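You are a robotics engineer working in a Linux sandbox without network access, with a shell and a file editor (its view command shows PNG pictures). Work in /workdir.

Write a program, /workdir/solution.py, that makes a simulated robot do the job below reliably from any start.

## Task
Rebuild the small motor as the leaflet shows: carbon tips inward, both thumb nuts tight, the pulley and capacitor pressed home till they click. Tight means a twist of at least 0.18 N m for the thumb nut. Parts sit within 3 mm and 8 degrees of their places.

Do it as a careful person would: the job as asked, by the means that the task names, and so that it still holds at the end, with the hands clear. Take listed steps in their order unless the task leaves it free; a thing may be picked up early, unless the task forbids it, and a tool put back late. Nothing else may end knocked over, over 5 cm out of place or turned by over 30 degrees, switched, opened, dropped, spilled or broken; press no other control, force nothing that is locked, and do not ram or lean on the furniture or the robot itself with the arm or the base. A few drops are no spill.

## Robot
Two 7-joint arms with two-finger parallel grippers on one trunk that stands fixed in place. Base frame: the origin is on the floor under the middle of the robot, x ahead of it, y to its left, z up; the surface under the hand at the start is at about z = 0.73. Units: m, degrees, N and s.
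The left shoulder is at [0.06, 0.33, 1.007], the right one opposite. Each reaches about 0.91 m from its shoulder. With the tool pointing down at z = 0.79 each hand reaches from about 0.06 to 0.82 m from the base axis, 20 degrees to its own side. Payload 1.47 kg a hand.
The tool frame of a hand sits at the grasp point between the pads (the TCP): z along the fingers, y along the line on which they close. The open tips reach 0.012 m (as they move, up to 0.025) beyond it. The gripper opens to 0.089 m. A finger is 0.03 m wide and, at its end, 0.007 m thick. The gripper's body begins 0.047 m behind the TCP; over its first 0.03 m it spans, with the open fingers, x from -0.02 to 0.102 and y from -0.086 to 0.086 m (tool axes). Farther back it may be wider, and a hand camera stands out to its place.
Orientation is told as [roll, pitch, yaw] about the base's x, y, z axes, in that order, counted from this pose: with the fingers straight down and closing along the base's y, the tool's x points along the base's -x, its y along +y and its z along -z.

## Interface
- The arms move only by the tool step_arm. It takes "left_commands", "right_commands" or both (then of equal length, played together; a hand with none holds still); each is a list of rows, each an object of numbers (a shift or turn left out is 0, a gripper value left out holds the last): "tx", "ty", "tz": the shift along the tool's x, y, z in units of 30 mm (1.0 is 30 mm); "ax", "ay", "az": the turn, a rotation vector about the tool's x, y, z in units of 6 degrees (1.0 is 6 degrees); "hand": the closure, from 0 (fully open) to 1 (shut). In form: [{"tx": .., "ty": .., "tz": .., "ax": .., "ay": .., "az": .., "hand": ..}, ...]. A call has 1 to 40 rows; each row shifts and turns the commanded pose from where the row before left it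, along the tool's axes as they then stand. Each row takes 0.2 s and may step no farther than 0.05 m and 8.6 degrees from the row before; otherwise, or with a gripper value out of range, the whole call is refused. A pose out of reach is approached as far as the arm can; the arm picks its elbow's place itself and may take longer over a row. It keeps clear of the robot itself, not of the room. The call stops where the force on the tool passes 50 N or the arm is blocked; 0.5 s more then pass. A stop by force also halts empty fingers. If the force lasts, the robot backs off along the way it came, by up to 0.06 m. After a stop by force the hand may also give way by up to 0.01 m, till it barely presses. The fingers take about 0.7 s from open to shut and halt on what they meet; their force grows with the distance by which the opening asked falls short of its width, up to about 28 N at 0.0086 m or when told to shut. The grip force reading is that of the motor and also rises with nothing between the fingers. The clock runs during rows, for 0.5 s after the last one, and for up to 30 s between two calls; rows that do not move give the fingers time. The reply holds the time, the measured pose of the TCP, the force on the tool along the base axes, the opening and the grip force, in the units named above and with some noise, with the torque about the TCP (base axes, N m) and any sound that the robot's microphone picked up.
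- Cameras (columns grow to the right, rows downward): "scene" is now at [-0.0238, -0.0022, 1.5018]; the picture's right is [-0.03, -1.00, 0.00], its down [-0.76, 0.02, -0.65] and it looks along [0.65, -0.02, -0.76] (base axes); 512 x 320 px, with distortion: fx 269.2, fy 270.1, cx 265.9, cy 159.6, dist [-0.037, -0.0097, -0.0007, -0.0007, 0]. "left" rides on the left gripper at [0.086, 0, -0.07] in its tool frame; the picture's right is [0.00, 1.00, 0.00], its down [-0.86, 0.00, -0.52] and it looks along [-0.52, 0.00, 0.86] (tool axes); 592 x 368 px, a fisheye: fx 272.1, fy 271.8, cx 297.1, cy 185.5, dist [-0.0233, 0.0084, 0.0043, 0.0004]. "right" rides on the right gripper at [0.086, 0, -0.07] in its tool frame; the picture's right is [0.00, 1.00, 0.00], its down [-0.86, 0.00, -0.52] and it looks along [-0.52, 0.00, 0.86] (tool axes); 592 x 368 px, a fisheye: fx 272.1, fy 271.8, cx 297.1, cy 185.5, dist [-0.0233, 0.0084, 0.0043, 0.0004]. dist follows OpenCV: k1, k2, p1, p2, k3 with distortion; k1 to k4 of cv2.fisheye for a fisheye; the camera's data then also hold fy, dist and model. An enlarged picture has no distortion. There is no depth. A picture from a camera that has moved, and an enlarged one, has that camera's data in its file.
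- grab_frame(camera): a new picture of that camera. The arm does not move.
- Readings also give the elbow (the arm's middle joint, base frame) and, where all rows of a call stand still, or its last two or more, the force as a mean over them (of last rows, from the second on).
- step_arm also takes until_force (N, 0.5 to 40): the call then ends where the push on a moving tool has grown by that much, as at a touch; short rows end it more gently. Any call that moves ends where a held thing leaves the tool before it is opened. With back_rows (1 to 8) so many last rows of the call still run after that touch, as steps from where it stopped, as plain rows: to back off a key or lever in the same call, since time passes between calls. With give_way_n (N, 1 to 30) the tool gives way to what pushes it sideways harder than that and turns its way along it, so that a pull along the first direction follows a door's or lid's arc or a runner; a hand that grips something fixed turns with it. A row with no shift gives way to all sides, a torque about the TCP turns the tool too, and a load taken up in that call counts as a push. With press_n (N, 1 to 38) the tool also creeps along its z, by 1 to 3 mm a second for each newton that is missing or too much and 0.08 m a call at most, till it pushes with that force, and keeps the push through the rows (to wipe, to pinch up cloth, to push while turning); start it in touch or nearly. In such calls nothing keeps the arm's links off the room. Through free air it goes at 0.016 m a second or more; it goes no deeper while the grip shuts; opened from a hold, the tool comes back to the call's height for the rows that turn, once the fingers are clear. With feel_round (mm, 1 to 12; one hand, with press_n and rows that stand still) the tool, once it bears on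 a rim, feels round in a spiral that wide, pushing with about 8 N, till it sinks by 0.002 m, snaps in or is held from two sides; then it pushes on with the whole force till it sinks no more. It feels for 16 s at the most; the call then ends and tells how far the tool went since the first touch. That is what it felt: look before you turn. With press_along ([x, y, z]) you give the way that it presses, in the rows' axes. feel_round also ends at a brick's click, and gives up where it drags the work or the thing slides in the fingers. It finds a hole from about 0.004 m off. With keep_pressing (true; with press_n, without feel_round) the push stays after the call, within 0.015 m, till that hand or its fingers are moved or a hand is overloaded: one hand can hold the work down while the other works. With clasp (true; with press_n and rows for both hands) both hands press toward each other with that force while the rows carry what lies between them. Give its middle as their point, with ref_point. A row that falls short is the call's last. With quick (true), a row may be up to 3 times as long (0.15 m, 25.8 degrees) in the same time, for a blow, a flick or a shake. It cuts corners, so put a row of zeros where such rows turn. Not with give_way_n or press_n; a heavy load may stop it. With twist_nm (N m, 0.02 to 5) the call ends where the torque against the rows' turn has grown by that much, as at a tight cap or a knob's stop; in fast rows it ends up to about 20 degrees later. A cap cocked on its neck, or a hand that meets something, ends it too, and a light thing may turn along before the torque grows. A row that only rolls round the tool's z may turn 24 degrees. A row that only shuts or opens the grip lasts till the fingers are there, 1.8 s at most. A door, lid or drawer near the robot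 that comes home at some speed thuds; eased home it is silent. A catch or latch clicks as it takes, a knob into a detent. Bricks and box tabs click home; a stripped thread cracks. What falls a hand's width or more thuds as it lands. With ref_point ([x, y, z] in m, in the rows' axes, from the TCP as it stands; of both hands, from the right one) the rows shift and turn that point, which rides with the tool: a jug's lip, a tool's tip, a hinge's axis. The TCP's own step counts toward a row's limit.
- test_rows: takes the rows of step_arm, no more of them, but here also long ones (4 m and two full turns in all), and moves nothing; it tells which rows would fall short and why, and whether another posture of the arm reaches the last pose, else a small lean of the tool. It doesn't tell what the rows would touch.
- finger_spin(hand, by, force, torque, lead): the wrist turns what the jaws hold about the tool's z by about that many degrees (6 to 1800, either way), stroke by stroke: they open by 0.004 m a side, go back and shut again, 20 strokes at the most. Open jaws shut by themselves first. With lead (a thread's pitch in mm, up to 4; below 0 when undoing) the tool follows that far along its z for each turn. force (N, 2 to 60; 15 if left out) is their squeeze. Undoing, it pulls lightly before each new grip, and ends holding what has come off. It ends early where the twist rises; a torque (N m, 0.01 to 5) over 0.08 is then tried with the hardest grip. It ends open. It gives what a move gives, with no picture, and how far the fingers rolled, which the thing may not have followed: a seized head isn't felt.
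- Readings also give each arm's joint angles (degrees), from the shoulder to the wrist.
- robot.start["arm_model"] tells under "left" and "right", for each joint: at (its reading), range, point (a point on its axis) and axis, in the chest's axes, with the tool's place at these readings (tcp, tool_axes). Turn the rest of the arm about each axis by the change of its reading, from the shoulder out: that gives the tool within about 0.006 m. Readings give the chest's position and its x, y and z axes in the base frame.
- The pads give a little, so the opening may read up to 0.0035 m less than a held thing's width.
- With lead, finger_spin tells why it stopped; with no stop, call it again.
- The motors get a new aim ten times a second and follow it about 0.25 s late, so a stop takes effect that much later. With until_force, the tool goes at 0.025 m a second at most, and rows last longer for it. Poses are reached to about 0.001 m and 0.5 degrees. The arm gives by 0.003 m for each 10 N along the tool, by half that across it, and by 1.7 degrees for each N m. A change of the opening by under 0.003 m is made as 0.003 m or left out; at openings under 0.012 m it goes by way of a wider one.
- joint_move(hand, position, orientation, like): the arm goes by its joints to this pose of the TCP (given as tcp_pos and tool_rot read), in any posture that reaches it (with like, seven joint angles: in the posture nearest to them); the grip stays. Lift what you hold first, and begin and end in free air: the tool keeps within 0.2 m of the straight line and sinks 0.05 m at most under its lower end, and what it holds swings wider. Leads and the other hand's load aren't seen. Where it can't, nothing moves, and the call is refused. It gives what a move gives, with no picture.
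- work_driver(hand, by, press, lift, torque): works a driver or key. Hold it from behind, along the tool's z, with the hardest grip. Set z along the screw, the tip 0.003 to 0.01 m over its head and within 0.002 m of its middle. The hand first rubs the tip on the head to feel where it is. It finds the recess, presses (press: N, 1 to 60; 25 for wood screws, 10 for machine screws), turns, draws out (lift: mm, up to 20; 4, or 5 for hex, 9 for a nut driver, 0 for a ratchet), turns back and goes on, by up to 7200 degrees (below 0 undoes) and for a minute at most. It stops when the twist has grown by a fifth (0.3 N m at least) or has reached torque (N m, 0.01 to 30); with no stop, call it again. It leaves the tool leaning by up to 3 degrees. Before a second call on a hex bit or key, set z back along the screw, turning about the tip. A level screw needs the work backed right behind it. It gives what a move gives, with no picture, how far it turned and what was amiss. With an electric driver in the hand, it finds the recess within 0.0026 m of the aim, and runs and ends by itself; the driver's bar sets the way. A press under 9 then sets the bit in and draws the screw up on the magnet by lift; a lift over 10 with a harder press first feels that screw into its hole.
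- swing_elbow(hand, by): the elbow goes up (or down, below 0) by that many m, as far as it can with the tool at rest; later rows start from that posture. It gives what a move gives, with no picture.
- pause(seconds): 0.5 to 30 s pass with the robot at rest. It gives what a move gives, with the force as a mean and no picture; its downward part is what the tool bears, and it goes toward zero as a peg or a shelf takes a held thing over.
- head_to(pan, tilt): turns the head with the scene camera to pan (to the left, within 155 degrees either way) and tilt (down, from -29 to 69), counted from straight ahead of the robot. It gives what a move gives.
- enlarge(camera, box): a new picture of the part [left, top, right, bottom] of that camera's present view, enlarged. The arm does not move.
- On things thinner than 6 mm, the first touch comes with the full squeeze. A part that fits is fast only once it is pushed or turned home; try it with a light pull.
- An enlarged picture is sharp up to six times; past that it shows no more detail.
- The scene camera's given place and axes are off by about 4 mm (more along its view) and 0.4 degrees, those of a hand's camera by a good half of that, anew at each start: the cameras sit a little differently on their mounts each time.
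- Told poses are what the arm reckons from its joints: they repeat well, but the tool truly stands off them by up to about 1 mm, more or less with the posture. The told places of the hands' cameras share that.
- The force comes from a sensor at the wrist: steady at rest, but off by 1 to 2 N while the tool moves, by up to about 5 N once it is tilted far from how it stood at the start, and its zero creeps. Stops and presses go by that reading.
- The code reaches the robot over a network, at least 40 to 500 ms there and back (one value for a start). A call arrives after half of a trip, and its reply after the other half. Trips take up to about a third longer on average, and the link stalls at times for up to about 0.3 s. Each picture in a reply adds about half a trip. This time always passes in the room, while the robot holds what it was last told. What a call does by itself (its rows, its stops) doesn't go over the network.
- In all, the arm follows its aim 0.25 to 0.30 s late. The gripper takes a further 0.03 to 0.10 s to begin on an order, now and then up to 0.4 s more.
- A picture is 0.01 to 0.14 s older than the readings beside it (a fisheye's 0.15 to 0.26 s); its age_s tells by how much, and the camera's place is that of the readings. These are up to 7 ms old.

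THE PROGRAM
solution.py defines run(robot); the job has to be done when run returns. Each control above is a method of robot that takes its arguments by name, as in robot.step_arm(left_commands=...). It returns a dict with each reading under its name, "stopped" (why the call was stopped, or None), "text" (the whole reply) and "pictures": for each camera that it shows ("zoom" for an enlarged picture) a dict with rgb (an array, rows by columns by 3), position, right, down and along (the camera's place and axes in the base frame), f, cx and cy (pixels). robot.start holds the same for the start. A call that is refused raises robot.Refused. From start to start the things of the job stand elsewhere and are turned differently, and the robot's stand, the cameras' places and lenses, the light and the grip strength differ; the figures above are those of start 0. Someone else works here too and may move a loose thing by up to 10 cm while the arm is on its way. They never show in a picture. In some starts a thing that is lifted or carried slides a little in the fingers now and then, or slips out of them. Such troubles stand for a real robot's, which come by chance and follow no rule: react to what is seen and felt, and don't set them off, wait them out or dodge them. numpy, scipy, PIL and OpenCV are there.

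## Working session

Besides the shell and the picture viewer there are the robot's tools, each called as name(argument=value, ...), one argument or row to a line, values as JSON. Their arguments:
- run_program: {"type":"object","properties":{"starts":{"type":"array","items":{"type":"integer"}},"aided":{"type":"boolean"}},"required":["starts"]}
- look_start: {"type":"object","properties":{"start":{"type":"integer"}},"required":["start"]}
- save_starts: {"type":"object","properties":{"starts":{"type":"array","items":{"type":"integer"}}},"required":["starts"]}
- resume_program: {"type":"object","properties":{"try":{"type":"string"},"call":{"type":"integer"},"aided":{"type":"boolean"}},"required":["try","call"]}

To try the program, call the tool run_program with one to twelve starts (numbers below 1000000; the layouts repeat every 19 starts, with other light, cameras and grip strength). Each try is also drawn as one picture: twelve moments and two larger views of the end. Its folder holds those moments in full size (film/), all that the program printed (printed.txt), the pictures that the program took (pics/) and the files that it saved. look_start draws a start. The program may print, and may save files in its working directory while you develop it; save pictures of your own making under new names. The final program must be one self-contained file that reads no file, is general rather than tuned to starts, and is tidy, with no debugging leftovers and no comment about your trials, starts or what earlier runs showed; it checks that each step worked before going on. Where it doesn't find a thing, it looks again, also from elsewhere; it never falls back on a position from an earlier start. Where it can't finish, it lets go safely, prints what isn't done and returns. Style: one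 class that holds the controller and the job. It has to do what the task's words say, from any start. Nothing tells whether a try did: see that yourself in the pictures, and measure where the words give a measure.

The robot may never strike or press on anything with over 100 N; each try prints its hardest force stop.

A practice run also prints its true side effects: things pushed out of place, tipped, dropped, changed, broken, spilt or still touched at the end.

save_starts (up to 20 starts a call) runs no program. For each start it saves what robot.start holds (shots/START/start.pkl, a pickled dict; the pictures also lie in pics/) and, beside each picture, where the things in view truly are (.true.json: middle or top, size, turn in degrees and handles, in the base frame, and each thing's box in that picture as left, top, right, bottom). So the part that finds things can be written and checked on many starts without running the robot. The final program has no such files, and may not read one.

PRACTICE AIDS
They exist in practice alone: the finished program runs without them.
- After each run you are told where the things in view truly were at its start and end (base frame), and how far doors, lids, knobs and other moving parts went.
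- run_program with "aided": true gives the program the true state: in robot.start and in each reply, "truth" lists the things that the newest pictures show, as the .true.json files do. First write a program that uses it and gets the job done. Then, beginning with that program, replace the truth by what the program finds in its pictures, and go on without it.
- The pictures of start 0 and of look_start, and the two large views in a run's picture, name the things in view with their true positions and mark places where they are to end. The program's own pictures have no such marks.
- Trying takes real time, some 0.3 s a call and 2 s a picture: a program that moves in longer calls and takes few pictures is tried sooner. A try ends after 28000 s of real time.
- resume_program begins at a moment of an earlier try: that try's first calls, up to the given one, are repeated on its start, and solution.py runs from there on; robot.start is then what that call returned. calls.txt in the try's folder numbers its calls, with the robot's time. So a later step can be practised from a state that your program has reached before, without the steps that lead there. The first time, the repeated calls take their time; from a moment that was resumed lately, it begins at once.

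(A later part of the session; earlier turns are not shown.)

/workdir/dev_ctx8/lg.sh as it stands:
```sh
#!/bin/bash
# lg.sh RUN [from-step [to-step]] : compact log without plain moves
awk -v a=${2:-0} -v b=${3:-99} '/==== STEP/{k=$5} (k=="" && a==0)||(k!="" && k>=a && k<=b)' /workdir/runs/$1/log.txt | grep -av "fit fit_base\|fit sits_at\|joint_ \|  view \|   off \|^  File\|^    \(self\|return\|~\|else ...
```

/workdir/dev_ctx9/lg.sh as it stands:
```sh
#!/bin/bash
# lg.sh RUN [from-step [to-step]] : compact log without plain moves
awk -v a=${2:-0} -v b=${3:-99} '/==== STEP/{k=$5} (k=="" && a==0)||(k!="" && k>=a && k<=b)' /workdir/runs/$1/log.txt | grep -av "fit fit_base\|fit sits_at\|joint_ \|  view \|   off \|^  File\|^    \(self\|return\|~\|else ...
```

```bash
cd /workdir; sed -n 420,839p dev/g_job.py
```

```text
    def sight(self, arm):
        """Measure how the held part sits in the fingers."""
        part = arm.load
        if not self.holds(arm):
            raise RuntimeError(f"the {part.kind} has slipped out of the fingers")
        part.T, pinch, centre = arm.tool @ part.grip, arm.tool @ part.pinch, pose(part.shape.middle)
        view = self.seeing(self.close_up(arm, part, 8), part)
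        fit = fit_held(part.shape, part.T, view, pinch)
        if fit.support < 0.35:
            raise RuntimeError(f"the {part.kind} does not show in the fingers")
        seen, taken = (fit.T @ centre, trusted(part.shape, fit, view, 0.012)), arm.tool @ part.taken @ centre
        known = belief_about(pinch, taken, (1.5, 0.5, 0.6), (0.7, 4, 0.7))
        if surprise(*seen, taken, known) > 3.5:
            known = belief_about(pinch, taken, (8, 0.5, 8), (1.5, 20, 1.5))
        part.T = merged(*seen, taken, known)[0] @ inverse(centre)
        part.grip = inverse(arm.tool) @ part.T

    def register(self, arm):
        """Measure the base, and with it the motor; gives the view, with how well it bears the base out."""
        base, load = self.base, [arm.load] if arm.load else []
        points = np.vstack([carry(item.T, thinned(item.shape.skin, 80)) for item in (base, *self.built)])
        view = self.look(arm, points)
        starts = [shifted(base.T, by) for by in (0 * X, 2 * X, -2 * X, 2 * Y, -2 * Y)]
        fit = self.fit_base(starts, self.seeing(view, base, *load))
        if fit.support < 0.35:
            view = self.look(arm, points + 110 * unit((points - middle_of(base)) * (1, 1, 0)))
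            view.blockers = view.fingers
            rotations = [turn(Z, yaw) @ base.T[:3, :3] for yaw in range(-45, 46, 3)]
            elsewhere = self.fit_base(match_templates(base.shape, view, middle_of(base), TABLE + 1.5, 110, rotations), view)
            fit = elsewhere if elsewhere.support > max(fit.support, 0.4) else fit
        if fit.support < 0.3:
            raise RuntimeError("the base is not where it was")
        base.T, view.support = fit.T, fit.support
        for item in self.built:
            item.T = base.T @ item.local
        return view

    def fit_base(self, starts, view):
        """The first good fit of the base from these starts, or else the best."""
        fits = []
        for T in starts:
            level = pose(T[:3, 3], aligning(T[:3, 2], Z) @ T[:3, :3])
            fits.append(sharp_fit(self.base.shape, T, [view], belief((2, 2, 0.7), 0.15, 1), level, (3.0, 2.0, 1.2, 0.7, 0.5)))
            if fits[-1].support > 0.7:
                break
        return max(fits, key=lambda fit: fit.support, default=SimpleNamespace(support=0.0))

    def seated(self, arm, part):
        """Whether the part shows at its place, from where the hand is or else on the slant; in a pocket, from both at once."""
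        pocketed, first = part.kind in ("holder", "bearing"), self.register(arm)
        before, part.T = self.base.T, self.base.T @ part.local
        if not pocketed and sits_at(part.shape, part.T, [self.seeing(first, part)]):
            return True
        self.travel(arm, self.slanting_viewpoint(arm, part, arm.tool))
        views = [self.register(arm)] + pocketed * [first]
        first.T, part.T = self.base.T @ inverse(before) @ first.T, self.base.T @ part.local
        return sits_at(part.shape, part.T, [self.seeing(view, part) for view in views])

    # ------------------------------------------------------------ planning

    def rate(self, part, T, holds, slacks=(4.5, 2.5, 10), drop=0.0, rise=40.0, near=None):
        shoulders = {name: arm.shoulder for name, arm in self.arms.items()}
        return rate_grasps(part.kind, T, holds, self.things(part), shoulders, slacks, drop, rise, self.misses, near)

    def motor_top(self):
        return max(carry(item.T, item.shape.skin)[:, 2].max() for item in (self.base, *self.built))

    def rate_place(self, part, place, holds, drop):
        target = self.base.T @ place.local
        leaves = self.rate(part, target, holds, (2.2,), drop, self.motor_top() + 12 - target[2, 3])
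        for leave in leaves:
            leave.final = True
            if place.fastening == "thread" and not spins_true(leave.hold):
                leave.cost = np.inf
        return leaves

    def free_spots(self, part):
        """Bare, flat places in front of the base and to each side of it, where the part can be set down."""
        ground = height_map(self.things(part), self.base.T[:2, 3], 750, TABLE, (0,), 5.0)
        heights = ground.layers[0].reshape(ground.size, -1)
        points = np.dstack([ground.origin + ground.cell * (np.moveaxis(np.indices(heights.shape), 0, -1) + 0.5), heights])
        inland = np.zeros(heights.shape, np.uint8)
        cv2.fillConvexPoly(inland, np.int32((self.table[:, ::-1] - ground.origin[::-1]) / ground.cell), 1)
        flat = cv2.morphologyEx(heights, cv2.MORPH_GRADIENT, np.ones((3, 3))) < 1
        room = ground.cell * ndimage.distance_transform_edt(flat & (inland > 0) & (heights < self.level_at(points) + 1))
        merits = [np.minimum(room, 100) - 0.15 * norm(points - carry(self.base.T, seed)) for seed in ((0, -120, 0), (-300, 0, 0), (300, 0, 0))]
        best = {np.unravel_index(merit.argmax(), merit.shape) for merit in merits}
        return [points[index] for index in best if room[index] > min(part.shape.radius + 5, room.max() - 1)]

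    def stops(self, part, holds):
        """The leavings for each way in which the part can rest on each free spot; a fall, a topple or a roll costs more."""
        found, shape = [], part.shape
        for spot, R in itertools.product(self.free_spots(part), attitudes(shape.rests, 45)):
            T = pose(spot - R @ shape.middle, R)
            T = shifted(T, (spot[2] - foot(shape, T)) * Z)
            rolls = part.kind not in PERIODS and abs(R[2, 2]) < 0.5
            topples = carry(T, shape.middle)[2] > spot[2] + 45 or all(angle_between(R[2], usual[2]) > 1 for usual, _ in shape.usual)
            risk = 8 * topples + 3 * rolls * abs(R[1, 2]) * (within(self.table, spot) < 130)
            found.append(self.rate(part, T, holds, (4.5,), 10.0))
            for leave in found[-1]:
                leave.cost += risk + 0.5 * leave.lift
        return found

    def plan(self, part, place, near=None):
        """The cost, taking and leaving that best bring the part on towards its place; near is the taking planned before.

        Where no way shows, there is no leaving, and the taking is only a pose to look from."""
        holds = grasps(part.kind)
        takes, leaves = self.rate(part, part.T, holds, near=near), self.rate_place(part, place, holds, place.drop)
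        best = best_pair(takes, leaves)
        if near and best[0] > REGRASP + 4:
            part.detours = part.detours or detours(self.stops(part, holds), leaves)
            best = min(best, best_pair(takes, part.detours), key=lambda pair: pair[0])
        if best[0] < np.inf:
            return best
        arm = self.nearer_arm(middle_of(part))
        return 20.0, SimpleNamespace(hand=arm.name, tool=self.viewpoint(arm, middle_of(part), 0, 10), opening=WIDEST), None

    def present_hold(self, arm):
        return SimpleNamespace(**{**vars(arm.load.hold), "T": inverse(arm.load.grip)})

    # ------------------------------------------------------------ handling

    def holds(self, arm):
        """Whether the fingers are still kept apart by their load."""
        return arm.width > arm.opening + 3

    def hover(self, part, place):
        """Measure the part from two sides, ending above it; gives the taking and the leaving."""
        _, take, _ = self.plan(part, place)
        self.inspect(self.arms[take.hand], part, take.tool)
        _, take, leave = self.plan(part, place, take)
        for _ in range(4):
            arm = self.arms[take.hand]
            arm.opening = take.opening
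            top = carry(part.T, part.shape.skin)[:, 2].max()
            self.misses.append(take)
            self.travel(arm, shifted(take.tool, max(35, top + 35 - take.tool[2, 3]) * Z) if leave else take.tool)
            view = self.seeing(self.close_up(arm, part, 12), part)
            fit = follow_up(part.shape, part.T, view, 12)
            if fit.score < 0.7:
                break
            self.misses.pop()
            self.note(part, fit, view)
            poised, (_, take, leave) = leave is not None, self.plan(part, place, take)
            if not leave:
                raise RuntimeError(f"no way shows to take the {part.kind}")
            if poised and take.hand == arm.name and norm(difference(take.tool, arm.aim)[3:]) < 0.15:
                return take, leave
        raise RuntimeError(f"the {part.kind} does not lie as it did")

    def pick(self, part, take, leave):
        """Come down round the part and close the fingers on it."""
        arm = self.arms[take.hand]
        arm.opening = take.opening
        self.misses.append(take)
        self.settle_at(arm, shifted(take.tool, (arm.aim[2, 3] - take.tool[2, 3]) * Z), 1.0)
        near, end = shifted(take.tool, 3 * Z), shifted(take.tool, -4 * take.hold.grazing * Z)
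        if self.drive(arm, between(arm.aim, near, 5) + between(near, end, 1.5), until_force=6)["stopped"]:
            if arm.tool[2, 3] > take.tool[2, 3] + 2.5:
                raise RuntimeError(f"the fingers met something on their way to the {part.kind}")
            room = -0.8 if take.hold.grazing else fingertip(take.hold.width) - fingertip(take.opening)
            self.glide(arm, shifted(arm.tool, room * Z))
        self.grip(arm, take.hold.width - (6 if take.hold.grazing else 10))
        if not -4 < arm.width - take.hold.width < 2:
            self.grip(arm, take.opening)
            raise RuntimeError(f"the fingers did not close on the {part.kind}")
        planned, up = inverse(take.tool) @ part.T, unit(arm.tool[2, :3] * (1, 0, 1))
        leave.part, part.hold = leave.tool @ planned, take.hold
        part.grip = part.taken = shifted(planned, (inverse(arm.tool) @ take.tool)[:3, 3] * (1, 0, 1))
        part.pinch = pose(carry(inverse(take.hold.T), take.hold.pivot), np.c_[np.cross(Y, up), Y, up])
        self.misses.pop()
        self.loose = [other for other in self.loose if other is not part]
        arm.load = part

    def release(self, arm, opening):
        """Open the fingers, and draw the hand straight up."""
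        self.grip(arm, opening)
        arm.load = None
        self.glide(arm, within_reach(arm.shoulder, self.raised(arm, arm.aim[None])[0]), 25, still=2)

    def set_down(self, arm, leave):
        """Lay the held part on a free spot, by feel."""
        part, near = arm.load, shifted(leave.tool, (leave.lift + 7) * Z)
        self.travel(arm, shifted(near, 30 * Z), still=1)
        self.drive(arm, between(arm.aim, near, 4) + between(near, shifted(near, -9 * Z), 1.2), until_force=4)
        part.T, held = arm.tool @ part.grip, self.holds(arm)
        part.T = shifted(part.T, -self.headroom(part.shape, part.T) * Z)
        self.release(arm, leave.opening)
        if not held:
            raise RuntimeError(f"the {part.kind} has slipped out of the fingers")
        self.loose.append(part)

    def lower(self, arm, seat, place, end, free):
        """Lower the held part by feel towards end mm above its seat, easing it where it binds; gives how far above it stays."""
        for _ in range(4):
            heights = [arm.aim[2, 3] - seat[2, 3]]
            while len(heights) == 1 or heights[-1] > end:
                slow = any(-4 < heights[-1] - gate < 8 for gate in (*place.gates, end))
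                heights.append(max(heights[-1] - (1.5 if slow else 5), end))
            stopped = self.drive(arm, [shifted(seat, height * self.base.T[:3, 2]) for height in heights[1:]], until_force=6)["stopped"]
            short = arm.tool[2, 3] - seat[2, 3]
            if not stopped or not max(place.entered, end + 1.5) < short < place.gates[0] - 7:
                break
            seat = shifted(seat, (arm.tool[:3, 3] - seat[:3, 3] + np.clip(0.15 * (arm.force - free), -0.8, 0.8)) * (1, 1, 0))
        return short

    def lookouts(self, arm, above):
        """Poses beside this one from which the camera sees the base past the fingers, their load and the motor; the best first."""
        points, ahead = carry(self.base.T, at_height(circle_points(1, n=24) * (70, 56), 0)), unit(np.cross(above[:3, 1], -Z))

        def drawbacks(tool):
            camera, load = tool @ CAMERA, planes_at(tool @ arm.load.grip, arm.load.shape.planes)
            rows = np.array([raw_pixel(self.lenses[arm.name], camera, point)[1] for point in points])
            unseen = hidden(points, camera[:3, 3], np.concatenate([finger_planes(tool, arm.width), load])) | (np.abs(rows - 184) > 175)
            screened = unseen | hidden(points, camera[:3, 3], solids_of(self.built))
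            return (max(unseen.mean(), 0.3) + 1.5 * max(screened.mean(), 0.55) + norm(tool[:3, 3] - above[:3, 3]) / 500
                    + min(strain(arm.shoulder, tool), 6) / 15)

        shifts = itertools.product((25, 60, 95, 130, 180), (0, -60, 60, -110, 110))
        return sorted((within_reach(arm.shoulder, shifted(above, np.cross(Z, ahead) * aside - ahead * back)) for back, aside in shifts),
                      key=drawbacks)

    def look_out(self, arm, above):
        """Measure the base from beside this pose, and where it shows poorly, from elsewhere."""
        best, *others = self.lookouts(arm, above)
        self.travel(arm, best)
        with contextlib.suppress(RuntimeError):
            if self.register(arm).support > 0.4:
                return
        self.travel(arm, next(tool for tool in others if norm(tool[:3, 3] - best[:3, 3]) > 65))
        self.register(arm)

    def come_over(self, arm, leave, place):
        """Bring the held part over the motor, measure both, and plan anew if it has slid in the fingers; gives the leaving."""
        part = arm.load
        for _ in range(3):
            local = inverse(self.base.T) @ leave.part
            above = shifted(leave.tool, (self.motor_top() + 10 - foot(part.shape, leave.part)) * Z)
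            self.look_out(arm, above)
            self.sight(arm)
            slid = difference(leave.tool @ part.grip @ pose(part.shape.middle), leave.part @ pose(part.shape.middle))
            if norm(slid[:3]) < 3 and norm(slid[3:]) < 0.1:
                part.local = local
                return leave
            leaves = self.rate_place(part, place, [self.present_hold(arm)], place.drop and place.drop + 3)
            leave = next(leave for leave in leaves if leave.hand == arm.name)
            if leave.cost == np.inf:
                break
        raise RuntimeError(f"the {part.kind} has slid too far in the fingers")

    def insert(self, arm, leave, place):
        """Lower the held part onto its seat; where it balks, measure it again and try a little to one side."""
        part = arm.load
        for attempt, (ahead, aside) in enumerate(PROBES):
            if attempt:
                self.sight(arm)
            seat = self.base.T @ part.local @ inverse(part.grip)
            across = unit(seat[:3, 1] * (1, 1, 0))
            seat = shifted(seat, ahead * np.cross(across, Z) + aside * across)
            if not attempt:
                self.glide(arm, shifted(seat, (arm.aim[2, 3] - seat[2, 3]) * Z), still=1)
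            poised = shifted(seat, (place.gates[0] + 6) * self.base.T[:3, 2])
            if arm.aim[2, 3] > poised[2, 3] + 15 and self.drive(arm, between(arm.aim, poised, 5), until_force=8)["stopped"]:
                break
            self.settle_at(arm, poised)
            self.clicked, free = False, arm.force
            short = self.lower(arm, seat, place, leave.lift if leave.lift > 0.5 else -2, free)
            entered = short < max(place.entered, leave.lift + 1.3, min(place.entered + 0.6 * attempt, 6.5))
            if not self.holds(arm):
                raise RuntimeError(f"the {part.kind} has slipped out of the fingers")
            if entered and (place.fastening != "click" or self.press_home(arm, free)):
                return
            self.glide(arm, shifted(arm.aim, (seat[2, 3] + place.gates[0] + 6 - arm.aim[2, 3]) * Z), 5, still=1)
        self.misses.append(leave)
        raise RuntimeError(f"the {part.kind} does not go home")

    def press_home(self, arm, free):
        """Press the held part down; whether it has clicked, or else withstands a light pull."""
        for force in (30, 38):
            if not self.clicked:
                self.drive(arm, [arm.aim] * 10, press_n=force, press_along=(-arm.aim[2, :3]).tolist())
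                arm.aim = arm.tool
        for _ in range(9):
            if self.clicked or arm.force[2] < free[2] - 6:
                return True
            self.glide(arm, shifted(arm.aim, 2 * Z))
        return False

    def over_stud(self, arm, place, tips):
        """The tool's pose on the stud's axis, rolled as it is now, with the fingertips this far above the base."""
        upright = pose(carry(self.base.T, (*place.local[:2, 3], tips + fingertip(arm.load.hold.width))),
                       aligning(arm.tool[:3, 2], -self.base.T[:3, 2]) @ arm.tool[:3, :3])
        return leaning_out(arm.shoulder, upright, carry(self.base.T, (*place.local[:2, 3], tips + 3)))

    def screw_down(self, arm, place):
        """Spin the nut down its stud till it is tight; whether it has made all its turns on the way."""
        rolled, stalls = 0, 0
        for call in range(8):
            astray = difference(arm.tool, self.over_stud(arm, place, 129))
            if call or norm(astray[:2]) > 1.8 or norm(astray[3:]) > 0.07:
                self.grip(arm, 34)
                self.settle_at(arm, self.over_stud(arm, place, 126 if call else 129), 0.6)
            reply = self.call("finger_spin", hand=arm.name, by=1800, force=15, torque=0.3, lead=1.0)
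            arm.aim, arm.opening = arm.tool, 34
            rolled += abs(reply.get("fingers rolled", 0))
            stalls = stalls + 1 if "twist" in (reply["stopped"] or "") else 0
            if stalls > 1 or (stalls and rolled > 1900):
                return rolled > 1900
        raise RuntimeError("the nut does not come tight")

    def enter(self, part):
        part.T, part.score = self.base.T @ part.local, 1.0
        self.built.append(part)
        self.setbacks, self.misses = 0, []

    def put(self, arm, leave, place):
        """Set the held part in its place and fasten it if it is of that kind; whether it then sits."""
        part = arm.load
        leave = self.come_over(arm, leave, place)
        self.insert(arm, leave, place)
        fast = self.screw_down(arm, place) if place.fastening == "thread" else place.fastening and self.clicked
        self.release(arm, max(leave.opening, arm.opening))
        if fast or self.seated(arm, part):
            return True
        self.misses.append(leave)
        self.loose.append(part)
        return False

    # ------------------------------------------------------------ the whole job

    def prepare(self):
        for arm in self.arms.values():
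            self.park(arm)
        self.find_fixtures()
        for arm in self.arms.values():
            self.calibrate_hand(arm)
        views = self.survey()
        self.calibrate_head(views)
        self.find_parts(views, set(KINDS), self.level_at)
        self.prepared = True

    def fit(self, place):
        """Do one step of the leaflet; the part is taken anew where it has to be held otherwise, or has come to sit askew."""
        parts = [part for part in self.loose if part.kind == place.kind]
        if not parts:
            raise RuntimeError(f"no {place.kind} is to be seen")
        part = min(parts, key=lambda part: self.plan(part, place)[0] + 20 * (part.score < SURE) - 50 * self.on_motor(middle_of(part)))
        for _ in range(6):
            take, leave = self.hover(part, place)
            self.pick(part, take, leave)
            if not leave.final:
                self.set_down(self.arms[take.hand], leave)
            elif self.put(self.arms[take.hand], leave, place):
                return self.enter(part)
        raise RuntimeError(f"the {part.kind} can't be brought to sit in its place")

    def on_motor(self, point):
        return bool((np.abs(carry(inverse(self.base.T), point)[:2]) < (75, 60)).all())

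    def free_hands(self):
        """Set down whatever a hand still holds."""
        for arm in self.arms.values():
            arm.aim = arm.tool
            if arm.load and self.holds(arm):
                stops = self.stops(arm.load, [self.present_hold(arm), arm.load.hold])
                leave = min((leave for leave in itertools.chain(*stops) if leave.hand == arm.name), key=lambda leave: leave.cost)
                if leave.cost == np.inf:
                    raise RuntimeError(f"there is no room to set the {arm.load.kind} down")
                self.set_down(arm, leave)
            arm.load = None

    def recover(self):
        """After a setback: free the hands, and find anew all parts that are not where they were."""
        place = LEAFLET[len(self.built)]
        self.free_hands()
        views = self.survey()
        self.loose = [part for part in self.loose if part.kind != place.kind and any(still_there(part.shape, part.T, view) for view in views)]
        self.find_parts(views, {kind for kind in KINDS if self.lacking(kind)}, self.level_at)
        for part in [part for part in self.loose if part.kind == place.kind and part.score < SURE + 0.12]:
            with contextlib.suppress(RuntimeError):
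                arm = self.nearer_arm(middle_of(part))
                self.inspect(arm, part, tool_at(arm.shoulder, middle_of(part), -Z, 0))
        if self.lacking(place.kind):
            self.search_motor(place)
            self.search_table(place.kind)

    def withdraw(self):
        """Let go of any load on firm ground, and take both hands clear of the work."""
        with contextlib.suppress(*SETBACKS):
            self.free_hands()
        for arm in self.arms.values():
            with contextlib.suppress(*SETBACKS):
                if arm.load:
                    self.drive(arm, between(arm.aim, shifted(arm.aim, (TABLE - arm.aim[2, 3]) * Z), 4), until_force=5)
                    self.release(arm, arm.load.hold.width + 8)
                if not arm.parked:
                    self.park(arm)

    def run(self):
        trouble = None
        while len(self.built) < len(LEAFLET) and self.setbacks <= MOST_SETBACKS:
            try:
                if not self.prepared:
                    self.prepare()
                elif trouble:
                    self.recover()
                else:
                    self.fit(LEAFLET[len(self.built)])
                trouble = None
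            except SETBACKS as setback:
                trouble = setback
                self.setbacks += 1
        self.withdraw()
        if len(self.built) < len(LEAFLET):
            print(f"Not done, because {trouble}. Still to fit: {', '.join(KINDS[len(self.built):])}.")


def run(robot):
    MotorBuilder(robot).run()
```

```bash
cd /workdir; cat dev/e_find.py
```

```text
# ---------------------------------------------------------------- finding things

def paint_map(view, paint):
    """For each pixel, how surely it shows this paint and not the table or a board."""
    if paint not in view.cache:
        if "tones" not in view.cache:
            view.cache["tones"] = (tones(blurred(view, 0.7)) - view.tint).astype(np.float32)
        likeness = {name: np.exp(-0.5 * np.sum(((view.cache["tones"] - COLOURS[name][0]) / COLOURS[name][1]) ** 2, -1))
                    for name in {paint, "green", "wood"}}
        view.cache[paint] = (likeness[paint] / (sum(likeness.values()) + 0.1)).astype(np.float32)
    return view.cache[paint]


def edge_field(view, sigma):
    """The direction of the edges near each pixel, as a vector at twice their angle."""
    image = blurred(view, 0.7)
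    gx, gy = (cv2.Sobel(image, cv2.CV_32F, *order) / 8 / (norm(image)[..., None] + 60) for order in ((1, 0), (0, 1)))
    field = np.dstack([np.sum(gx * gx - gy * gy, 2), np.sum(2 * gx * gy, 2), np.sum(gx * gx + gy * gy, 2)])
    field = cv2.GaussianBlur(field / np.sqrt(field[..., 2:] + 1e-5), (0, 0), sigma)
    return field[..., :2] / (field[..., 2:] + 0.015)


def thinned(values, most):
    return values[np.linspace(0, len(values) - 1, most).astype(int)] if len(values) > most else values


def seen_spots(shape, T, view):
    """Pixels and paints of the shape's surface as the view should show it, each paint weighed by its area."""
    eye = carry(inverse(T), view.T[:3, 3])
    facing = np.sum(unit(eye - shape.spots) * shape.spot_normals, 1)
    chosen = thinned(np.flatnonzero(facing > 0.2), 120)
    chosen = chosen[~hidden(shape.spots[chosen], eye, shape.planes)]
    world = carry(T, shape.spots[chosen])
    pixels, paints = project(view, world)[0], shape.paints[chosen]
    shown = in_frame(view, pixels, 0) & ~hidden(world, view.T[:3, 3], view.blockers)
    weights = facing[chosen][shown] / np.sqrt(np.bincount(paints[shown], facing[chosen][shown])[paints[shown]])
    return pixels[shown], paints[shown], weights / max(weights.sum(), 1e-6)


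def colour_match(shape, T, view):
    pixels, paints, weights = seen_spots(shape, T, view)
    columns, rows = np.round(pixels).astype(int).T
    return float(sum(paint_map(view, PAINTS[k])[rows, columns] @ (weights * (paints == k)) for k in set(paints)))


def spill(shape, T, view):
    """How much the shape's telling paint goes on beyond its outline, as it wouldn't round the real thing."""
    pixels, depth = project(view, carry(T, thinned(shape.skin, 300)))
    mask = np.zeros(view.rgb.shape[:2], np.uint8)
    cv2.fillConvexPoly(mask, cv2.convexHull(np.round(pixels).astype(np.int32)), 1)
    away = cv2.distanceTransform(1 - mask, cv2.DIST_L2, 3) * depth.mean() / view.f
    ring = np.argwhere((away > 2) & (away < 5))
    if not len(ring):
        return 0.0
    ring = thinned(ring, 150)
    shown = ~hidden(view.T[:3, 3] + ray(view, ring[:, ::-1]) * (depth.max() + 60), view.T[:3, 3], view.blockers)
    return float(np.mean(paint_map(view, shape.mark)[tuple(ring.T)] * shown))


def attitudes(rests, step=7.5):
    """The rotations in which a shape with these rests may lie on a level top."""
    return [turn(Z, yaw) @ R for R, period in rests for yaw in np.arange(0, max(period, 1), step)]


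def foot(shape, T):
    """The height of the shape's lowest point."""
    return carry(T, shape.skin)[:, 2].min()


def tipped(R, yaws=(-12, 0, 12)):
    """R and the rotations near it in which a part leans on an edge, a peg or another part."""
    return [R] + [turn(turn(Z, way) @ X, tilt) @ turn(Z, yaw) @ R for tilt in (13, 27, 41) for way in range(0, 360, 45) for yaw in yaws]


def grain_for(shape):
    return float(max(np.clip(shape.radius / 22, 0.7, 1.8), shape.radius / 45))


def match_templates(shape, view, point, level, spread, rotations, keep=3):
    """The poses within spread of the point, resting at this level, whose outlines and colours suit the view best."""
    grain = grain_for(shape)
    crop = cropped(view, point, 1.25 * shape.radius + spread + 4, grain)
    size, reach = len(crop.rgb), int(spread / grain)
    field = edge_field(crop, 1.1).reshape(-1, 2)
    field = field[:, 0] + 1j * field[:, 1]
    steps = np.array(list(itertools.product(range(-reach, reach + 1), repeat=2)))
    steps = steps[norm(steps) <= reach + 0.5]
    index = lambda pixels: np.clip(np.round(pixels).astype(int) @ (1, size) + (steps @ (1, size))[:, None], 0, size * size - 1)
    middle, found = np.full(2, (size - 1) / 2), []
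    for R in rotations:
        height = level - np.min((shape.skin - shape.middle) @ R[2])
        T = pose(on_level(crop, middle, height) - R @ shape.middle, R)
        points, tangents, shown = seen_edges(shape, T, crop, 260)
        if shown.sum() < 10:
            continue
        world = carry(T, points[shown])
        normals = image_normals(crop, world, tangents[shown] @ R.T)[0] @ (1, 1j)
        scores = (field[index(project(crop, world)[0])] @ np.conj(normals ** 2).astype(np.complex64)).real / (len(world) + 8)
        pixels, paints, weights = seen_spots(shape, T, crop)
        for k in set(paints):
            scores += 0.6 * paint_map(crop, PAINTS[k]).ravel()[index(pixels[paints == k])] @ weights[paints == k]
        best = scores.argmax()
        found.append((scores[best], pose(on_level(crop, middle + steps[best], height) - R @ shape.middle, R)))
    chosen = []
    for _, T in sorted(found, key=lambda entry: -entry[0]):
        if len(chosen) < keep and all(norm(difference(T, other)[3:]) > 0.3 for other in chosen):
            chosen.append(T)
    return chosen


def blobs(shape, view, level):
    """Where the shape's telling paint stands out in the view: points at this level, the strongest first."""
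    scale = view.f / norm(on_level(view, view.centre, level) - view.T[:3, 3])
    paint = paint_map(view, shape.mark)
    sigma = max(1.0, 0.4 * min(shape.radius, 35) * scale)
    gathered = cv2.GaussianBlur(paint, (0, 0), sigma) - cv2.GaussianBlur(paint, (0, 0), 2.5 * sigma)
    rows, columns = np.nonzero((gathered == ndimage.maximum_filter(gathered, int(3 * sigma) | 1)) & (gathered > 0.045))
    return on_level(view, np.c_[columns, rows][np.argsort(-gathered[rows, columns])], level)


def judge(shape, T, view):
    """How well the view bears out this pose: about 1 for a clear match, under 0.7 for none."""
    crop = cropped(view, carry(T, shape.middle), 1.25 * shape.radius + 6, 0.7 * grain_for(shape))
    points, tangents, shown = seen_edges(shape, T, crop)
    world = carry(T, points[shown])
    inside = in_frame(view, project(view, world)[0])
    if inside.sum() < 10:
        return 0.0
    normals = image_normals(crop, world, tangents[shown] @ T[:3, :3].T)[0] @ (1, 1j)
    field = sample(edge_field(crop, 0.9), project(crop, world)[0][:, None])[:, 0] @ (1, 1j)
    edges = np.sum((field * np.conj(normals ** 2)).real * inside) / (len(world) + 8)
    return float(edges + 0.6 * colour_match(shape, T, crop) - (0.6 * spill(shape, T, crop) if shape.mark else 0))


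def settle(shape, T, view, prior):
    """A matched template drawn onto the picture's edges, and its score."""
    grain = grain_for(shape)
    crop = cropped(view, carry(T, shape.middle), 1.25 * shape.radius + 10, 0.5 * grain)
    T = fit_pose(shape, T, [crop], (2.5 * grain, 1.5 * grain, grain), prior).T
    return judge(shape, T, view), T


def still_there(shape, T, view):
    """Whether the view bears out the shape where it was found before."""
    middle = carry(T, shape.middle)
    if not in_frame(view, project(view, middle)[0]):
        return False
    score, now = settle(shape, T, view, belief((3, 3, 1), 3))
    return score > 0.75 and norm(carry(now, shape.middle) - middle) < 5


def table_outline(view, level):
    """The corners of the table top, which shows as the largest field of green and wood."""
    mask = (paint_map(view, "green") + paint_map(view, "wood") > 0.6).astype(np.uint8)
    _, labels, stats, _ = cv2.connectedComponentsWithStats(cv2.morphologyEx(mask, cv2.MORPH_OPEN, np.ones((3, 3))))
    green = np.bincount(labels.ravel(), (paint_map(view, "green") > 0.6).ravel())
    pixels = np.argwhere(np.isin(labels, 1 + np.flatnonzero(green[1:] > 0.1 * green[1:].max())))[:, ::-1]
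    return cv2.boxPoints(cv2.minAreaRect(on_level(view, pixels, level)[:, :2].astype(np.float32)))


def find_fixtures(view, level):
    """The poses of the two boards, the base between them and the leaflet behind it; None where one doesn't show."""
    mask = cv2.morphologyEx((paint_map(view, "wood") > 0.5).astype(np.uint8), cv2.MORPH_OPEN, np.ones((5, 5)))
    _, _, stats, middles = cv2.connectedComponentsWithStats(mask)
    table = table_outline(view, level)
    middles = [p for p in on_level(view, middles[1 + np.argsort(-stats[1:, 4])], level) if within(table, p) > 60][:2]
    if len(middles) < 2:
        return None
    left, right = sorted(middles, key=lambda p: -p[1])
    facing = [turn(Z, yaw) for yaw in np.arange(-135, -44, 3)]
    searches = {"left board": (left, 60, facing), "right board": (right, 60, facing),
                "base": ((left + right) / 2 + 40 * Z, 130, [turn(Z, yaw) for yaw in range(0, 360, 6)]),
                "leaflet": ((left + right) / 2 + (320, 0, 130), 260, [R @ turn(Z, 90) @ turn(X, 90) for R in facing])}
    found = {}
    for name, (point, spread, rotations) in searches.items():
        starts = match_templates(SHAPES[name], view, point, level, spread, rotations, 2)
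        found[name] = max((settle(SHAPES[name], T, view, belief((15, 15, 0.5), 0.1, 5)) for T in starts), key=lambda entry: entry[0])
    return found


def within(polygon, point):
    """How far inside the polygon the point lies, seen from above."""
    return cv2.pointPolygonTest(np.asarray(polygon, np.float32), (float(point[0]), float(point[1])), True)


def find_kind(shape, rests, view, level_at, allowed):
    """Scores and poses of all that could be this part; level_at gives the height of the ground, allowed sifts places."""
    found, tried = [], []
    lift = min(shape.middle[2], 60 if shape.radius > 60 else 35)
    for seed in blobs(shape, view, level_at(on_level(view, view.centre, TABLE)) + lift):
        if len(tried) >= 14 or not allowed(seed) or any(norm(seed - other) < 0.5 * shape.radius for other in tried):
            continue
        tried.append(seed)
        for T in match_templates(shape, view, seed, level_at(seed), 0.6 * shape.radius + 3, attitudes(rests), 2):
            score, T = settle(shape, T, view, belief((8, 8, 1), 6, 8))
            if allowed(carry(T, shape.middle)):
                found.append((score, T))
    return found


def find_leaning(shape, T, view):
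    """Scores and poses of the shape where it leans on something, near a pose in which it matches poorly."""
    starts = match_templates(shape, view, carry(T, shape.middle), foot(shape, T), 0.3 * shape.radius + 3, tipped(T[:3, :3]))
    return [settle(shape, start, view, belief((8, 8, 2), 8)) for start in starts]


def same_place(shape, T, other_shape, other_T, eye):
    """Whether two finds are two readings of one thing: they lie in one another, or in one line of sight."""
    middle, other = carry(T, shape.middle), carry(other_T, other_shape.middle)
    if norm(middle - other) > shape.radius + other_shape.radius + 10:
        return False
    inside = depth_in(planes_at(other_T, other_shape.planes), carry(T, thinned(shape.skin, 100))).max(1) > -0.5
    aside = norm(np.cross(unit(middle - eye), other - middle))
    return inside.mean() > 0.35 or aside < 0.55 * min(shape.radius, other_shape.radius)


def sharp_fit(shape, T, views, prior, anchor=None, reaches=(2.0, 1.2, 0.7, 0.45)):
    """A pose fitted to close views, with a score that counts colours and edges alike."""
    middle = carry(T, shape.middle)
    crops = [cropped(view, middle, 1.25 * shape.radius + 8, max(shape.radius / 170, project(view, middle)[1] / view.f)) for view in views]
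    fit = fit_pose(shape, T, crops, reaches, prior, anchor)
    fit.score = 0.6 * np.mean([judge(shape, fit.T, view) for view in views]) + 0.6 * fit.support
    return fit


def explained(shape, T, view):
    """The length (mm) of the picture's edges that the shape accounts for in this pose."""
    grain = 0.35 * grain_for(shape)
    crop = cropped(view, carry(T, shape.middle), 1.25 * shape.radius + 4, grain)
    ridges = cv2.Canny(np.uint8(110 * np.log1p(np.clip(blurred(crop, 1.0), 0, 255) / 30)), 14, 28, L2gradient=True)
    points, tangents, shown = seen_edges(shape, T, crop)
    ends = project(crop, carry(T, points[shown, None] + tangents[shown, None] * [[-1.2], [1.2]]))[0]
    mask = cv2.polylines(np.zeros_like(ridges), np.round(ends).astype(np.int32), False, 1, 3)
    return grain * np.count_nonzero(ridges * mask)


def best_reading(shape, fits, view):
    """Of several fits to one thing, that which suits the view and leaves the least of it unexplained."""
    lengths = np.array([explained(shape, fit.T, view) for fit in fits])
    return fits[np.argmax([fit.score for fit in fits] + 0.8 * lengths / max(lengths.max(), 1))]


def perched(shape, T):
    """Whether the shape at T stands on a narrow side."""
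    return all(angle_between(R[2], T[2, :3]) > 50 for R, _ in shape.usual) and len(shape.rests) > len(shape.usual)


def locate(shape, T, view, spread):
    """The best fit of the shape within spread of T in a close view, or None; unlike T on or off a perch, it must show better."""
    groups = filter(None, (shape.usual, shape.rests[len(shape.usual):]))
    fits = filter(None, (locate_resting(shape, rests, view, carry(T, shape.middle), foot(shape, T), spread) for rests in groups))
    return max(fits, key=lambda fit: fit.score + 0.15 * (perched(shape, fit.T) == perched(shape, T)), default=None)


def locate_resting(shape, rests, view, point, level, spread):
    """The best fit of the shape within spread of the point, on or near one of these rests; or None."""
    starts = match_templates(shape, view, point, level, spread, attitudes(rests), 4)
    for T in list(starts):
        turned = any(period for R, period in rests if angle_between(R[2], T[2, :3]) < 45)
        starts += match_templates(shape, view, carry(T, shape.middle), level, 5, tipped(T[:3, :3], (-12, 0, 12) if turned else (0,)), 2)
    settled = sorted((settle(shape, T, view, belief(6, 12)) for T in starts), key=lambda entry: -entry[0])
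    fits = [sharp_fit(shape, T, [view], belief(6, 12)) for _, T in settled[:4]]
    if not fits:
        return None
    T = best_reading(shape, fits, view).T
    fits.append(sharp_fit(shape, levelled(shape, T, np.inf), [view], belief(6, 3)))
    for R in [turn(Z, flip) @ turn(Y, roll) for flip in (0, 180) for roll in (0, 90, 180, 270)][1:]:
        other_way = match_templates(shape, view, carry(T, shape.middle), foot(shape, T), 7, [T[:3, :3] @ R], 1)
        fits += [sharp_fit(shape, start, [view], belief(6, 12)) for start in other_way]
    return best_reading(shape, fits, view)


def sight_spread(view, point, across, along):
    """The covariance of a point seen from the view; across is in mm, along a share of the distance."""
    sight = (point - view.T[:3, 3]) * along
    return np.outer(sight, sight) + across ** 2 * np.eye(3)


def trusted(shape, fit, view, along):
    """The information of a fit about the shape's middle, less what small errors of the shape and the camera spoil."""
    lever = np.eye(6)
    lever[:3, 3:] = np.cross(np.eye(3), fit.T[:3, :3] @ shape.middle).T
    spread = lever @ np.linalg.inv(fit.information) @ lever.T + np.diag([0, 0, 0, 1, 1, 1]) * (0.2 / shape.radius) ** 2
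    spread[:3, :3] += sight_spread(view, carry(fit.T, shape.middle), 0.1, max(along, 0.22 / shape.radius))
    return np.linalg.inv(spread)


def follow_up(shape, T, view, spread):
    """The best fit of the shape in a close view, given its pose to within spread and a few degrees."""
    refine = lambda start: sharp_fit(shape, start, [view], belief(6, 2.5), reaches=(2.5, 2.0, 1.2, 0.7, 0.45))
    fits = [refine(T)]
    for rise in (0, 5, -5, 10, -10):
        starts = match_templates(shape, view, carry(T, shape.middle) + rise * Z, foot(shape, T) + rise, spread, [T[:3, :3]], 1)
        fits += [refine(start) for start in starts]
        if max(fit.support for fit in fits) > 0.8:
            break
    return max(fits, key=lambda fit: fit.score)


def fit_held(shape, T, view, pinch):
    """The best fit of a part that may have swung or slid between the pads; pinch is their frame, with y across them."""
    moved = lambda swing, slide=0: shifted(pinch @ pose(R=turn(Y, swing)) @ inverse(pinch) @ T, -slide * Z)
    refine = lambda start, play: sharp_fit(shape, start, [view], belief_about(pinch, start, (3, 0.8, 3), (0.8, play, 0.8)),
                                           reaches=(2.5, 2, 1.2, 0.7, 0.45))
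    best = refine(T, 1.0)
    merit = lambda fit: fit.score + fit.support
    if best.support < 0.88:
        starts = match_templates(shape, view, carry(T, shape.middle), foot(shape, T), 6, [T[:3, :3]])
        best = max([best] + [refine(start, 1.0) for start in starts], key=merit)
    if best.support < 0.88:
        best = max([best] + [refine(moved(*move), 3) for move in itertools.product((0, -1.5, 1.5, -5, 5), (0, 3, 6))], key=merit)
    if best.support < 0.65:
        rotations = [moved(swing)[:3, :3] for swing in range(-36, 37, 4)]
        starts = match_templates(shape, view, carry(T, shape.middle), foot(shape, T), 0.3 * shape.radius + 6, rotations)
        best = max([best] + [refine(start, 5) for start in starts], key=merit)
    return best


def sits_at(shape, T, views):
    """Whether the views show the part seated at T, and not above it, askew or not at all; only two can tell aside from above."""
    middle, stereo = carry(T, shape.middle), len(views) > 1
    starts = [shifted(T, rise * Z) for rise in (0, 3, 6)]
    if stereo:
        starts += [pose(middle + 2 * Z, turn(axis, tilt)) @ pose(-middle) @ T for axis in T[:3, :2].T for tilt in (9, -9)]
    fits = [sharp_fit(shape, start, views, belief((1.5, 1.5, 2.5), 5) if stereo else belief((0.4, 0.4, 2.5), 2.5)) for start in starts]
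    rise = lambda fit: carry(fit.T, shape.middle)[2] - middle[2]
    fit = max(fits, key=lambda fit: fit.score - (0.005 if stereo else 0.025) * abs(rise(fit)))
    level = angle_between(fit.T[:3, 2], T[:3, 2]) < max(4.5, 75 / shape.radius)
    return level and fit.score > (0.62 if shape.mark == "steel" else 0.72) and rise(fit) < (1.9 if stereo else 2.8)


def levelled(shape, T, most=1.2):
    """T set exactly as the shape rests on a level top, if that moves its rim by so many mm at most."""
    ups = [R[2] for R, _ in shape.rests] + [Z, -Z]
    if any(period == ROUND for _, period in shape.rests):
        ups.append(unit(T[2, :3] * (1, 1, 0) + 1e-9))
    up = min(ups, key=lambda way: angle_between(way, T[2, :3]))
    if np.radians(angle_between(up, T[2, :3])) * shape.radius > most:
        return T
    middle = carry(T, shape.middle)
    return pose(middle, aligning(T[:3, :3] @ up, Z)) @ pose(-middle) @ T
```

```bash
cd /workdir; ls runs/028_start90 | head -50; W=200 dev/lg.sh 028_start90 | head -60; cat dev/off.py; cat dev/c_vision.py | head -90
```

```text
calls.txt
film
film.png
log.txt
pics
printed.txt
solution.py
state_end.pkl
truth.pkl
v007.pkl
v009.pkl
v011.pkl
v013.pkl
v015.pkl
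v019.pkl
v021.pkl
v023.pkl
v025.pkl
v027.pkl
v031.pkl
v033.pkl
v035.pkl
v037.pkl
v039.pkl
v043.pkl
v045.pkl
v047.pkl
v049.pkl
v051.pkl
v055.pkl
v057.pkl
v059.pkl
v061.pkl
v063.pkl
v067.pkl
v069.pkl
v071.pkl
v073.pkl
v075.pkl
v079.pkl
v081.pkl
v083.pkl
v085.pkl
v087.pkl
v091.pkl
v093.pkl
v095.pkl
v097.pkl
v099.pkl
v103.pkl
[6 27] head_to {'pan': 0, 'tilt': 52} []
[8 29] head_to {'pan': 0, 'tilt': 42} []
[10 32] head_to {'pan': 20, 'tilt': 52} []
[12 34] head_to {'pan': -20, 'tilt': 52} []
[14 36] head_to {'pan': 0, 'tilt': 62} []
[15 36] !!!! SETBACK the motor's base and the boards are not to be seen
[18 44] head_to {'pan': 0, 'tilt': 52} []
[20 46] head_to {'pan': 0, 'tilt': 42} []
[22 48] head_to {'pan': 20, 'tilt': 52} []
[24 51] head_to {'pan': -20, 'tilt': 52} []
[26 53] head_to {'pan': 0, 'tilt': 62} []
[27 53] !!!! SETBACK the motor's base and the boards are not to be seen
[30 60] head_to {'pan': 0, 'tilt': 52} []
[32 63] head_to {'pan': 0, 'tilt': 42} []
[34 65] head_to {'pan': 20, 'tilt': 52} []
[36 68] head_to {'pan': -20, 'tilt': 52} []
[38 70] head_to {'pan': 0, 'tilt': 62} []
[39 70] !!!! SETBACK the motor's base and the boards are not to be seen
[42 77] head_to {'pan': 0, 'tilt': 52} []
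[44 79] head_to {'pan': 0, 'tilt': 42} []
[46 82] head_to {'pan': 20, 'tilt': 52} []
[48 84] head_to {'pan': -20, 'tilt': 52} []
[50 87] head_to {'pan': 0, 'tilt': 62} []
[51 87] !!!! SETBACK the motor's base and the boards are not to be seen
[54 93] head_to {'pan': 0, 'tilt': 52} []
[56 96] head_to {'pan': 0, 'tilt': 42} []
[58 98] head_to {'pan': 20, 'tilt': 52} []
[60 101] head_to {'pan': -20, 'tilt': 52} []
[62 103] head_to {'pan': 0, 'tilt': 62} []
[63 103] !!!! SETBACK the motor's base and the boards are not to be seen
[66 110] head_to {'pan': 0, 'tilt': 52} []
[68 112] head_to {'pan': 0, 'tilt': 42} []
[70 114] head_to {'pan': 20, 'tilt': 52} []
[72 117] head_to {'pan': -20, 'tilt': 52} []
[74 119] head_to {'pan': 0, 'tilt': 62} []
[75 119] !!!! SETBACK the motor's base and the boards are not to be seen
[78 127] head_to {'pan': 0, 'tilt': 52} []
[80 129] head_to {'pan': 0, 'tilt': 42} []
[82 131] head_to {'pan': 20, 'tilt': 52} []
[84 134] head_to {'pan': -20, 'tilt': 52} []
[86 136] head_to {'pan': 0, 'tilt': 62} []
[87 136] !!!! SETBACK the motor's base and the boards are not to be seen
[90 143] head_to {'pan': 0, 'tilt': 52} []
[92 145] head_to {'pan': 0, 'tilt': 42} []
[94 148] head_to {'pan': 20, 'tilt': 52} []
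[96 150] head_to {'pan': -20, 'tilt': 52} []
[98 152] head_to {'pan': 0, 'tilt': 62} []
[99 152] !!!! SETBACK the motor's base and the boards are not to be seen
[102 159] head_to {'pan': 0, 'tilt': 52} []
[104 161] head_to {'pan': 0, 'tilt': 42} []
[106 164] head_to {'pan': 20, 'tilt': 52} []
[108 166] head_to {'pan': -20, 'tilt': 52} []
[110 169] head_to {'pan': 0, 'tilt': 62} []
[111 169] !!!! SETBACK the motor's base and the boards are not to be seen
[114 176] head_to {'pan': 0, 'tilt': 52} []
[116 178] head_to {'pan': 0, 'tilt': 42} []
[118 181] head_to {'pan': 20, 'tilt': 52} []
[120 183] head_to {'pan': -20, 'tilt': 52} []
[122 186] head_to {'pan': 0, 'tilt': 62} []
[133 219] !!!! SETBACK the left camera does not make out the base
# offline helper: loads the dev build without running; state(), view()
import os,sys,glob,time
os.chdir('/tmp')
_D='/workdir/dev/'
for _f in 'dv a_geom b_shapes c_vision d_parts e_find f_plan g_job z_dev'.split(): exec(compile(open(_D+_f+'.py').read(),_f,'exec'),globals())
UNTIL=99
def L(*a): print(*[np.round(x,2) if isinstance(x,(np.ndarray,float)) else x for x in a])
def _b(st):
    b=MotorBuilder.__new__(MotorBuilder); vars(b).update(dict(prepared=True,setbacks=0,misses=[],doubts=[],clicked=False)); vars(b).update(_fat(st))
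    for p in b.loose: p.detours=None
    b.misses=[]
    for a in b.arms.values(): a.berth=np.array([330.0, 580 * a.side, 1010])
    return b
def state(run,k):
    return _b(pickle.load(open('/workdir/runs/%s/state%s.pkl'%(run,'%02d'%k if isinstance(k,int) else k),'rb'))[1])
def view(run,n):
    v,st,who,cam=pickle.load(open('/workdir/runs/%s/v%03d.pkl'%(run,n),'rb')); v=_fat(v); b=_b(st); v.who=who; v.cam=cam
    if cam in b.arms: v.fingers=finger_planes(b.arms[cam].tool,b.arms[cam].width)
    return v,b
def views(run,who=None):
    out=[]
    for f in sorted(glob.glob('/workdir/runs/%s/v[0-9]*.pkl'%run),key=lambda f:int(os.path.basename(f)[1:-4])):
        n=int(os.path.basename(f)[1:-4])
        if who is None or pickle.load(open(f,'rb'))[2] in who: out.append(n)
    return out
def truth_log(run):
    out={}; f=open('/workdir/runs/%s/truth.pkl'%run,'rb')
    while True:
        try: n,T=pickle.load(f); out[n]=T
        except EOFError: return out
def true_of(TL,n,kind,c):
    ts=[t for t in TL.get(n,[]) if _NM.get(t['name'],t['name'])==kind]
    t=min(ts,key=lambda t:norm(1000*np.array(t['centre'])-c)) if ts else None
    return (1000*np.array(t['centre']),t['tilt']) if t and norm(1000*np.array(t['centre'])-c)<15 else (None,None)
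# ---------------------------------------------------------------- pictures

def told_pose(picture):
    axes = Rotation.from_matrix(np.c_[picture["right"], picture["down"], picture["along"]]).as_matrix()
    return pose(np.array(picture["position"]) * 1000, axes)


def read_view(picture, mount=np.eye(4)):
    """A pinhole view; mount is the correction to the camera's told place."""
    told, rgb = told_pose(picture), np.asarray(picture["rgb"], np.float32)
    return SimpleNamespace(told=told, T=told @ mount, f=picture["f"], centre=np.array([picture["cx"], picture["cy"]]),
                           rgb=rgb, tint=table_tint(rgb), cache={}, blockers=np.zeros((0, 18, 4)))


def tones(rgb):
    level = np.log(np.maximum(rgb, 0) + 6)
    return np.stack([level[..., 0] - level[..., 1], level[..., 2] - level[..., 1], level.mean(-1)], -1)


def table_tint(rgb):
    """The tone that the table has in this picture, judged by the table itself or else by a board."""
    found = tones(cv2.resize(rgb, (96, 96), interpolation=cv2.INTER_AREA)).reshape(-1, 3)
    found = found[found[:, 2] > 3.7]
    green = found[(found[:, 0] < -0.06) & (found[:, 1] < 0.05)]
    wood = found - (0.335, -0.14, 0.47)
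    wood = wood[norm(wood[:, :2] - (-0.16, -0.17)) < 0.13]
    chosen = green if len(green) > 400 else wood
    if len(chosen) < 100:
        return np.array([-0.16, -0.17, 4.55])
    return np.median(chosen[chosen[:, 2] >= np.percentile(chosen[:, 2], 20)], 0)


def cropped(view, point, half, grain):
    """The part of the view within half (mm) of the point, at grain mm a pixel."""
    pixel, depth = project(view, point)
    zoom, size = depth / (view.f * grain), 2 * int(half / grain) + 1
    shift = (size - 1) / 2 - zoom * pixel
    source = blurred(view, 0.4 / zoom) if zoom < 0.7 else view.rgb
    rgb = cv2.warpAffine(source, np.c_[np.eye(2) * zoom, shift], (size, size), flags=cv2.INTER_CUBIC, borderMode=cv2.BORDER_REPLICATE)
    return SimpleNamespace(**{**vars(view), "f": view.f * zoom, "centre": view.centre * zoom + shift, "rgb": rgb, "cache": {}})


def project(view, points):
    """Pixels and depths of points."""
    local = (np.asarray(points, float) - view.T[:3, 3]) @ view.T[:3, :3]
    depth = np.maximum(local[..., 2], 1e-3)
    return view.centre + view.f * local[..., :2] / depth[..., None], depth


def ray(view, pixels):
    flat = (np.asarray(pixels, float) - view.centre) / view.f
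    return unit(np.concatenate([flat, np.ones(flat.shape[:-1] + (1,))], -1) @ view.T[:3, :3].T)


def raw_pixel(lens, T, point):
    """Where the point shows in the unenlarged picture of a camera at T."""
    local = carry(inverse(T), point)
    angle = np.radians(angle_between(local, Z))
    spread = angle if "fish" in lens.get("model", "") else np.tan(min(angle, 1.2))
    return np.array([lens["cx"], lens["cy"]]) + lens["f"] * spread * (1 + lens["dist"][0] * spread ** 2) * unit(local[:2])


def on_level(view, pixels, z):
    rays = ray(view, pixels)
    return view.T[:3, 3] + rays * ((z - view.T[2, 3]) / np.minimum(rays[..., 2:], -1e-3))


def in_frame(view, pixels, border=2):
    height, width = view.rgb.shape[:2]
    return (pixels >= border).all(-1) & (pixels < (width - 1 - border, height - 1 - border)).all(-1)


def blurred(view, sigma):
    sigma = 0.7 * 1.5 ** max(0, round(np.log(sigma / 0.7) / np.log(1.5)))
    if sigma not in view.cache:
        view.cache[sigma] = cv2.GaussianBlur(view.rgb, (0, 0), sigma)
    return view.cache[sigma]


def sample(image, pixels):
    flat = pixels.reshape(len(pixels), -1, 2).astype(np.float32)
    values = cv2.remap(image, flat, None, cv2.INTER_LINEAR, borderMode=cv2.BORDER_REPLICATE)
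    return values.reshape(pixels.shape[:-1] + image.shape[2:])


def image_normals(view, points, tangents):
    """Unit normals of the edges in the picture, and how little each edge is foreshortened."""
    pixels, depth = project(view, points)
    along = project(view, points + 0.1 * tangents)[0] - pixels
    return unit(along[:, ::-1] * [1, -1]), norm(along) * depth / (0.1 * view.f)
```

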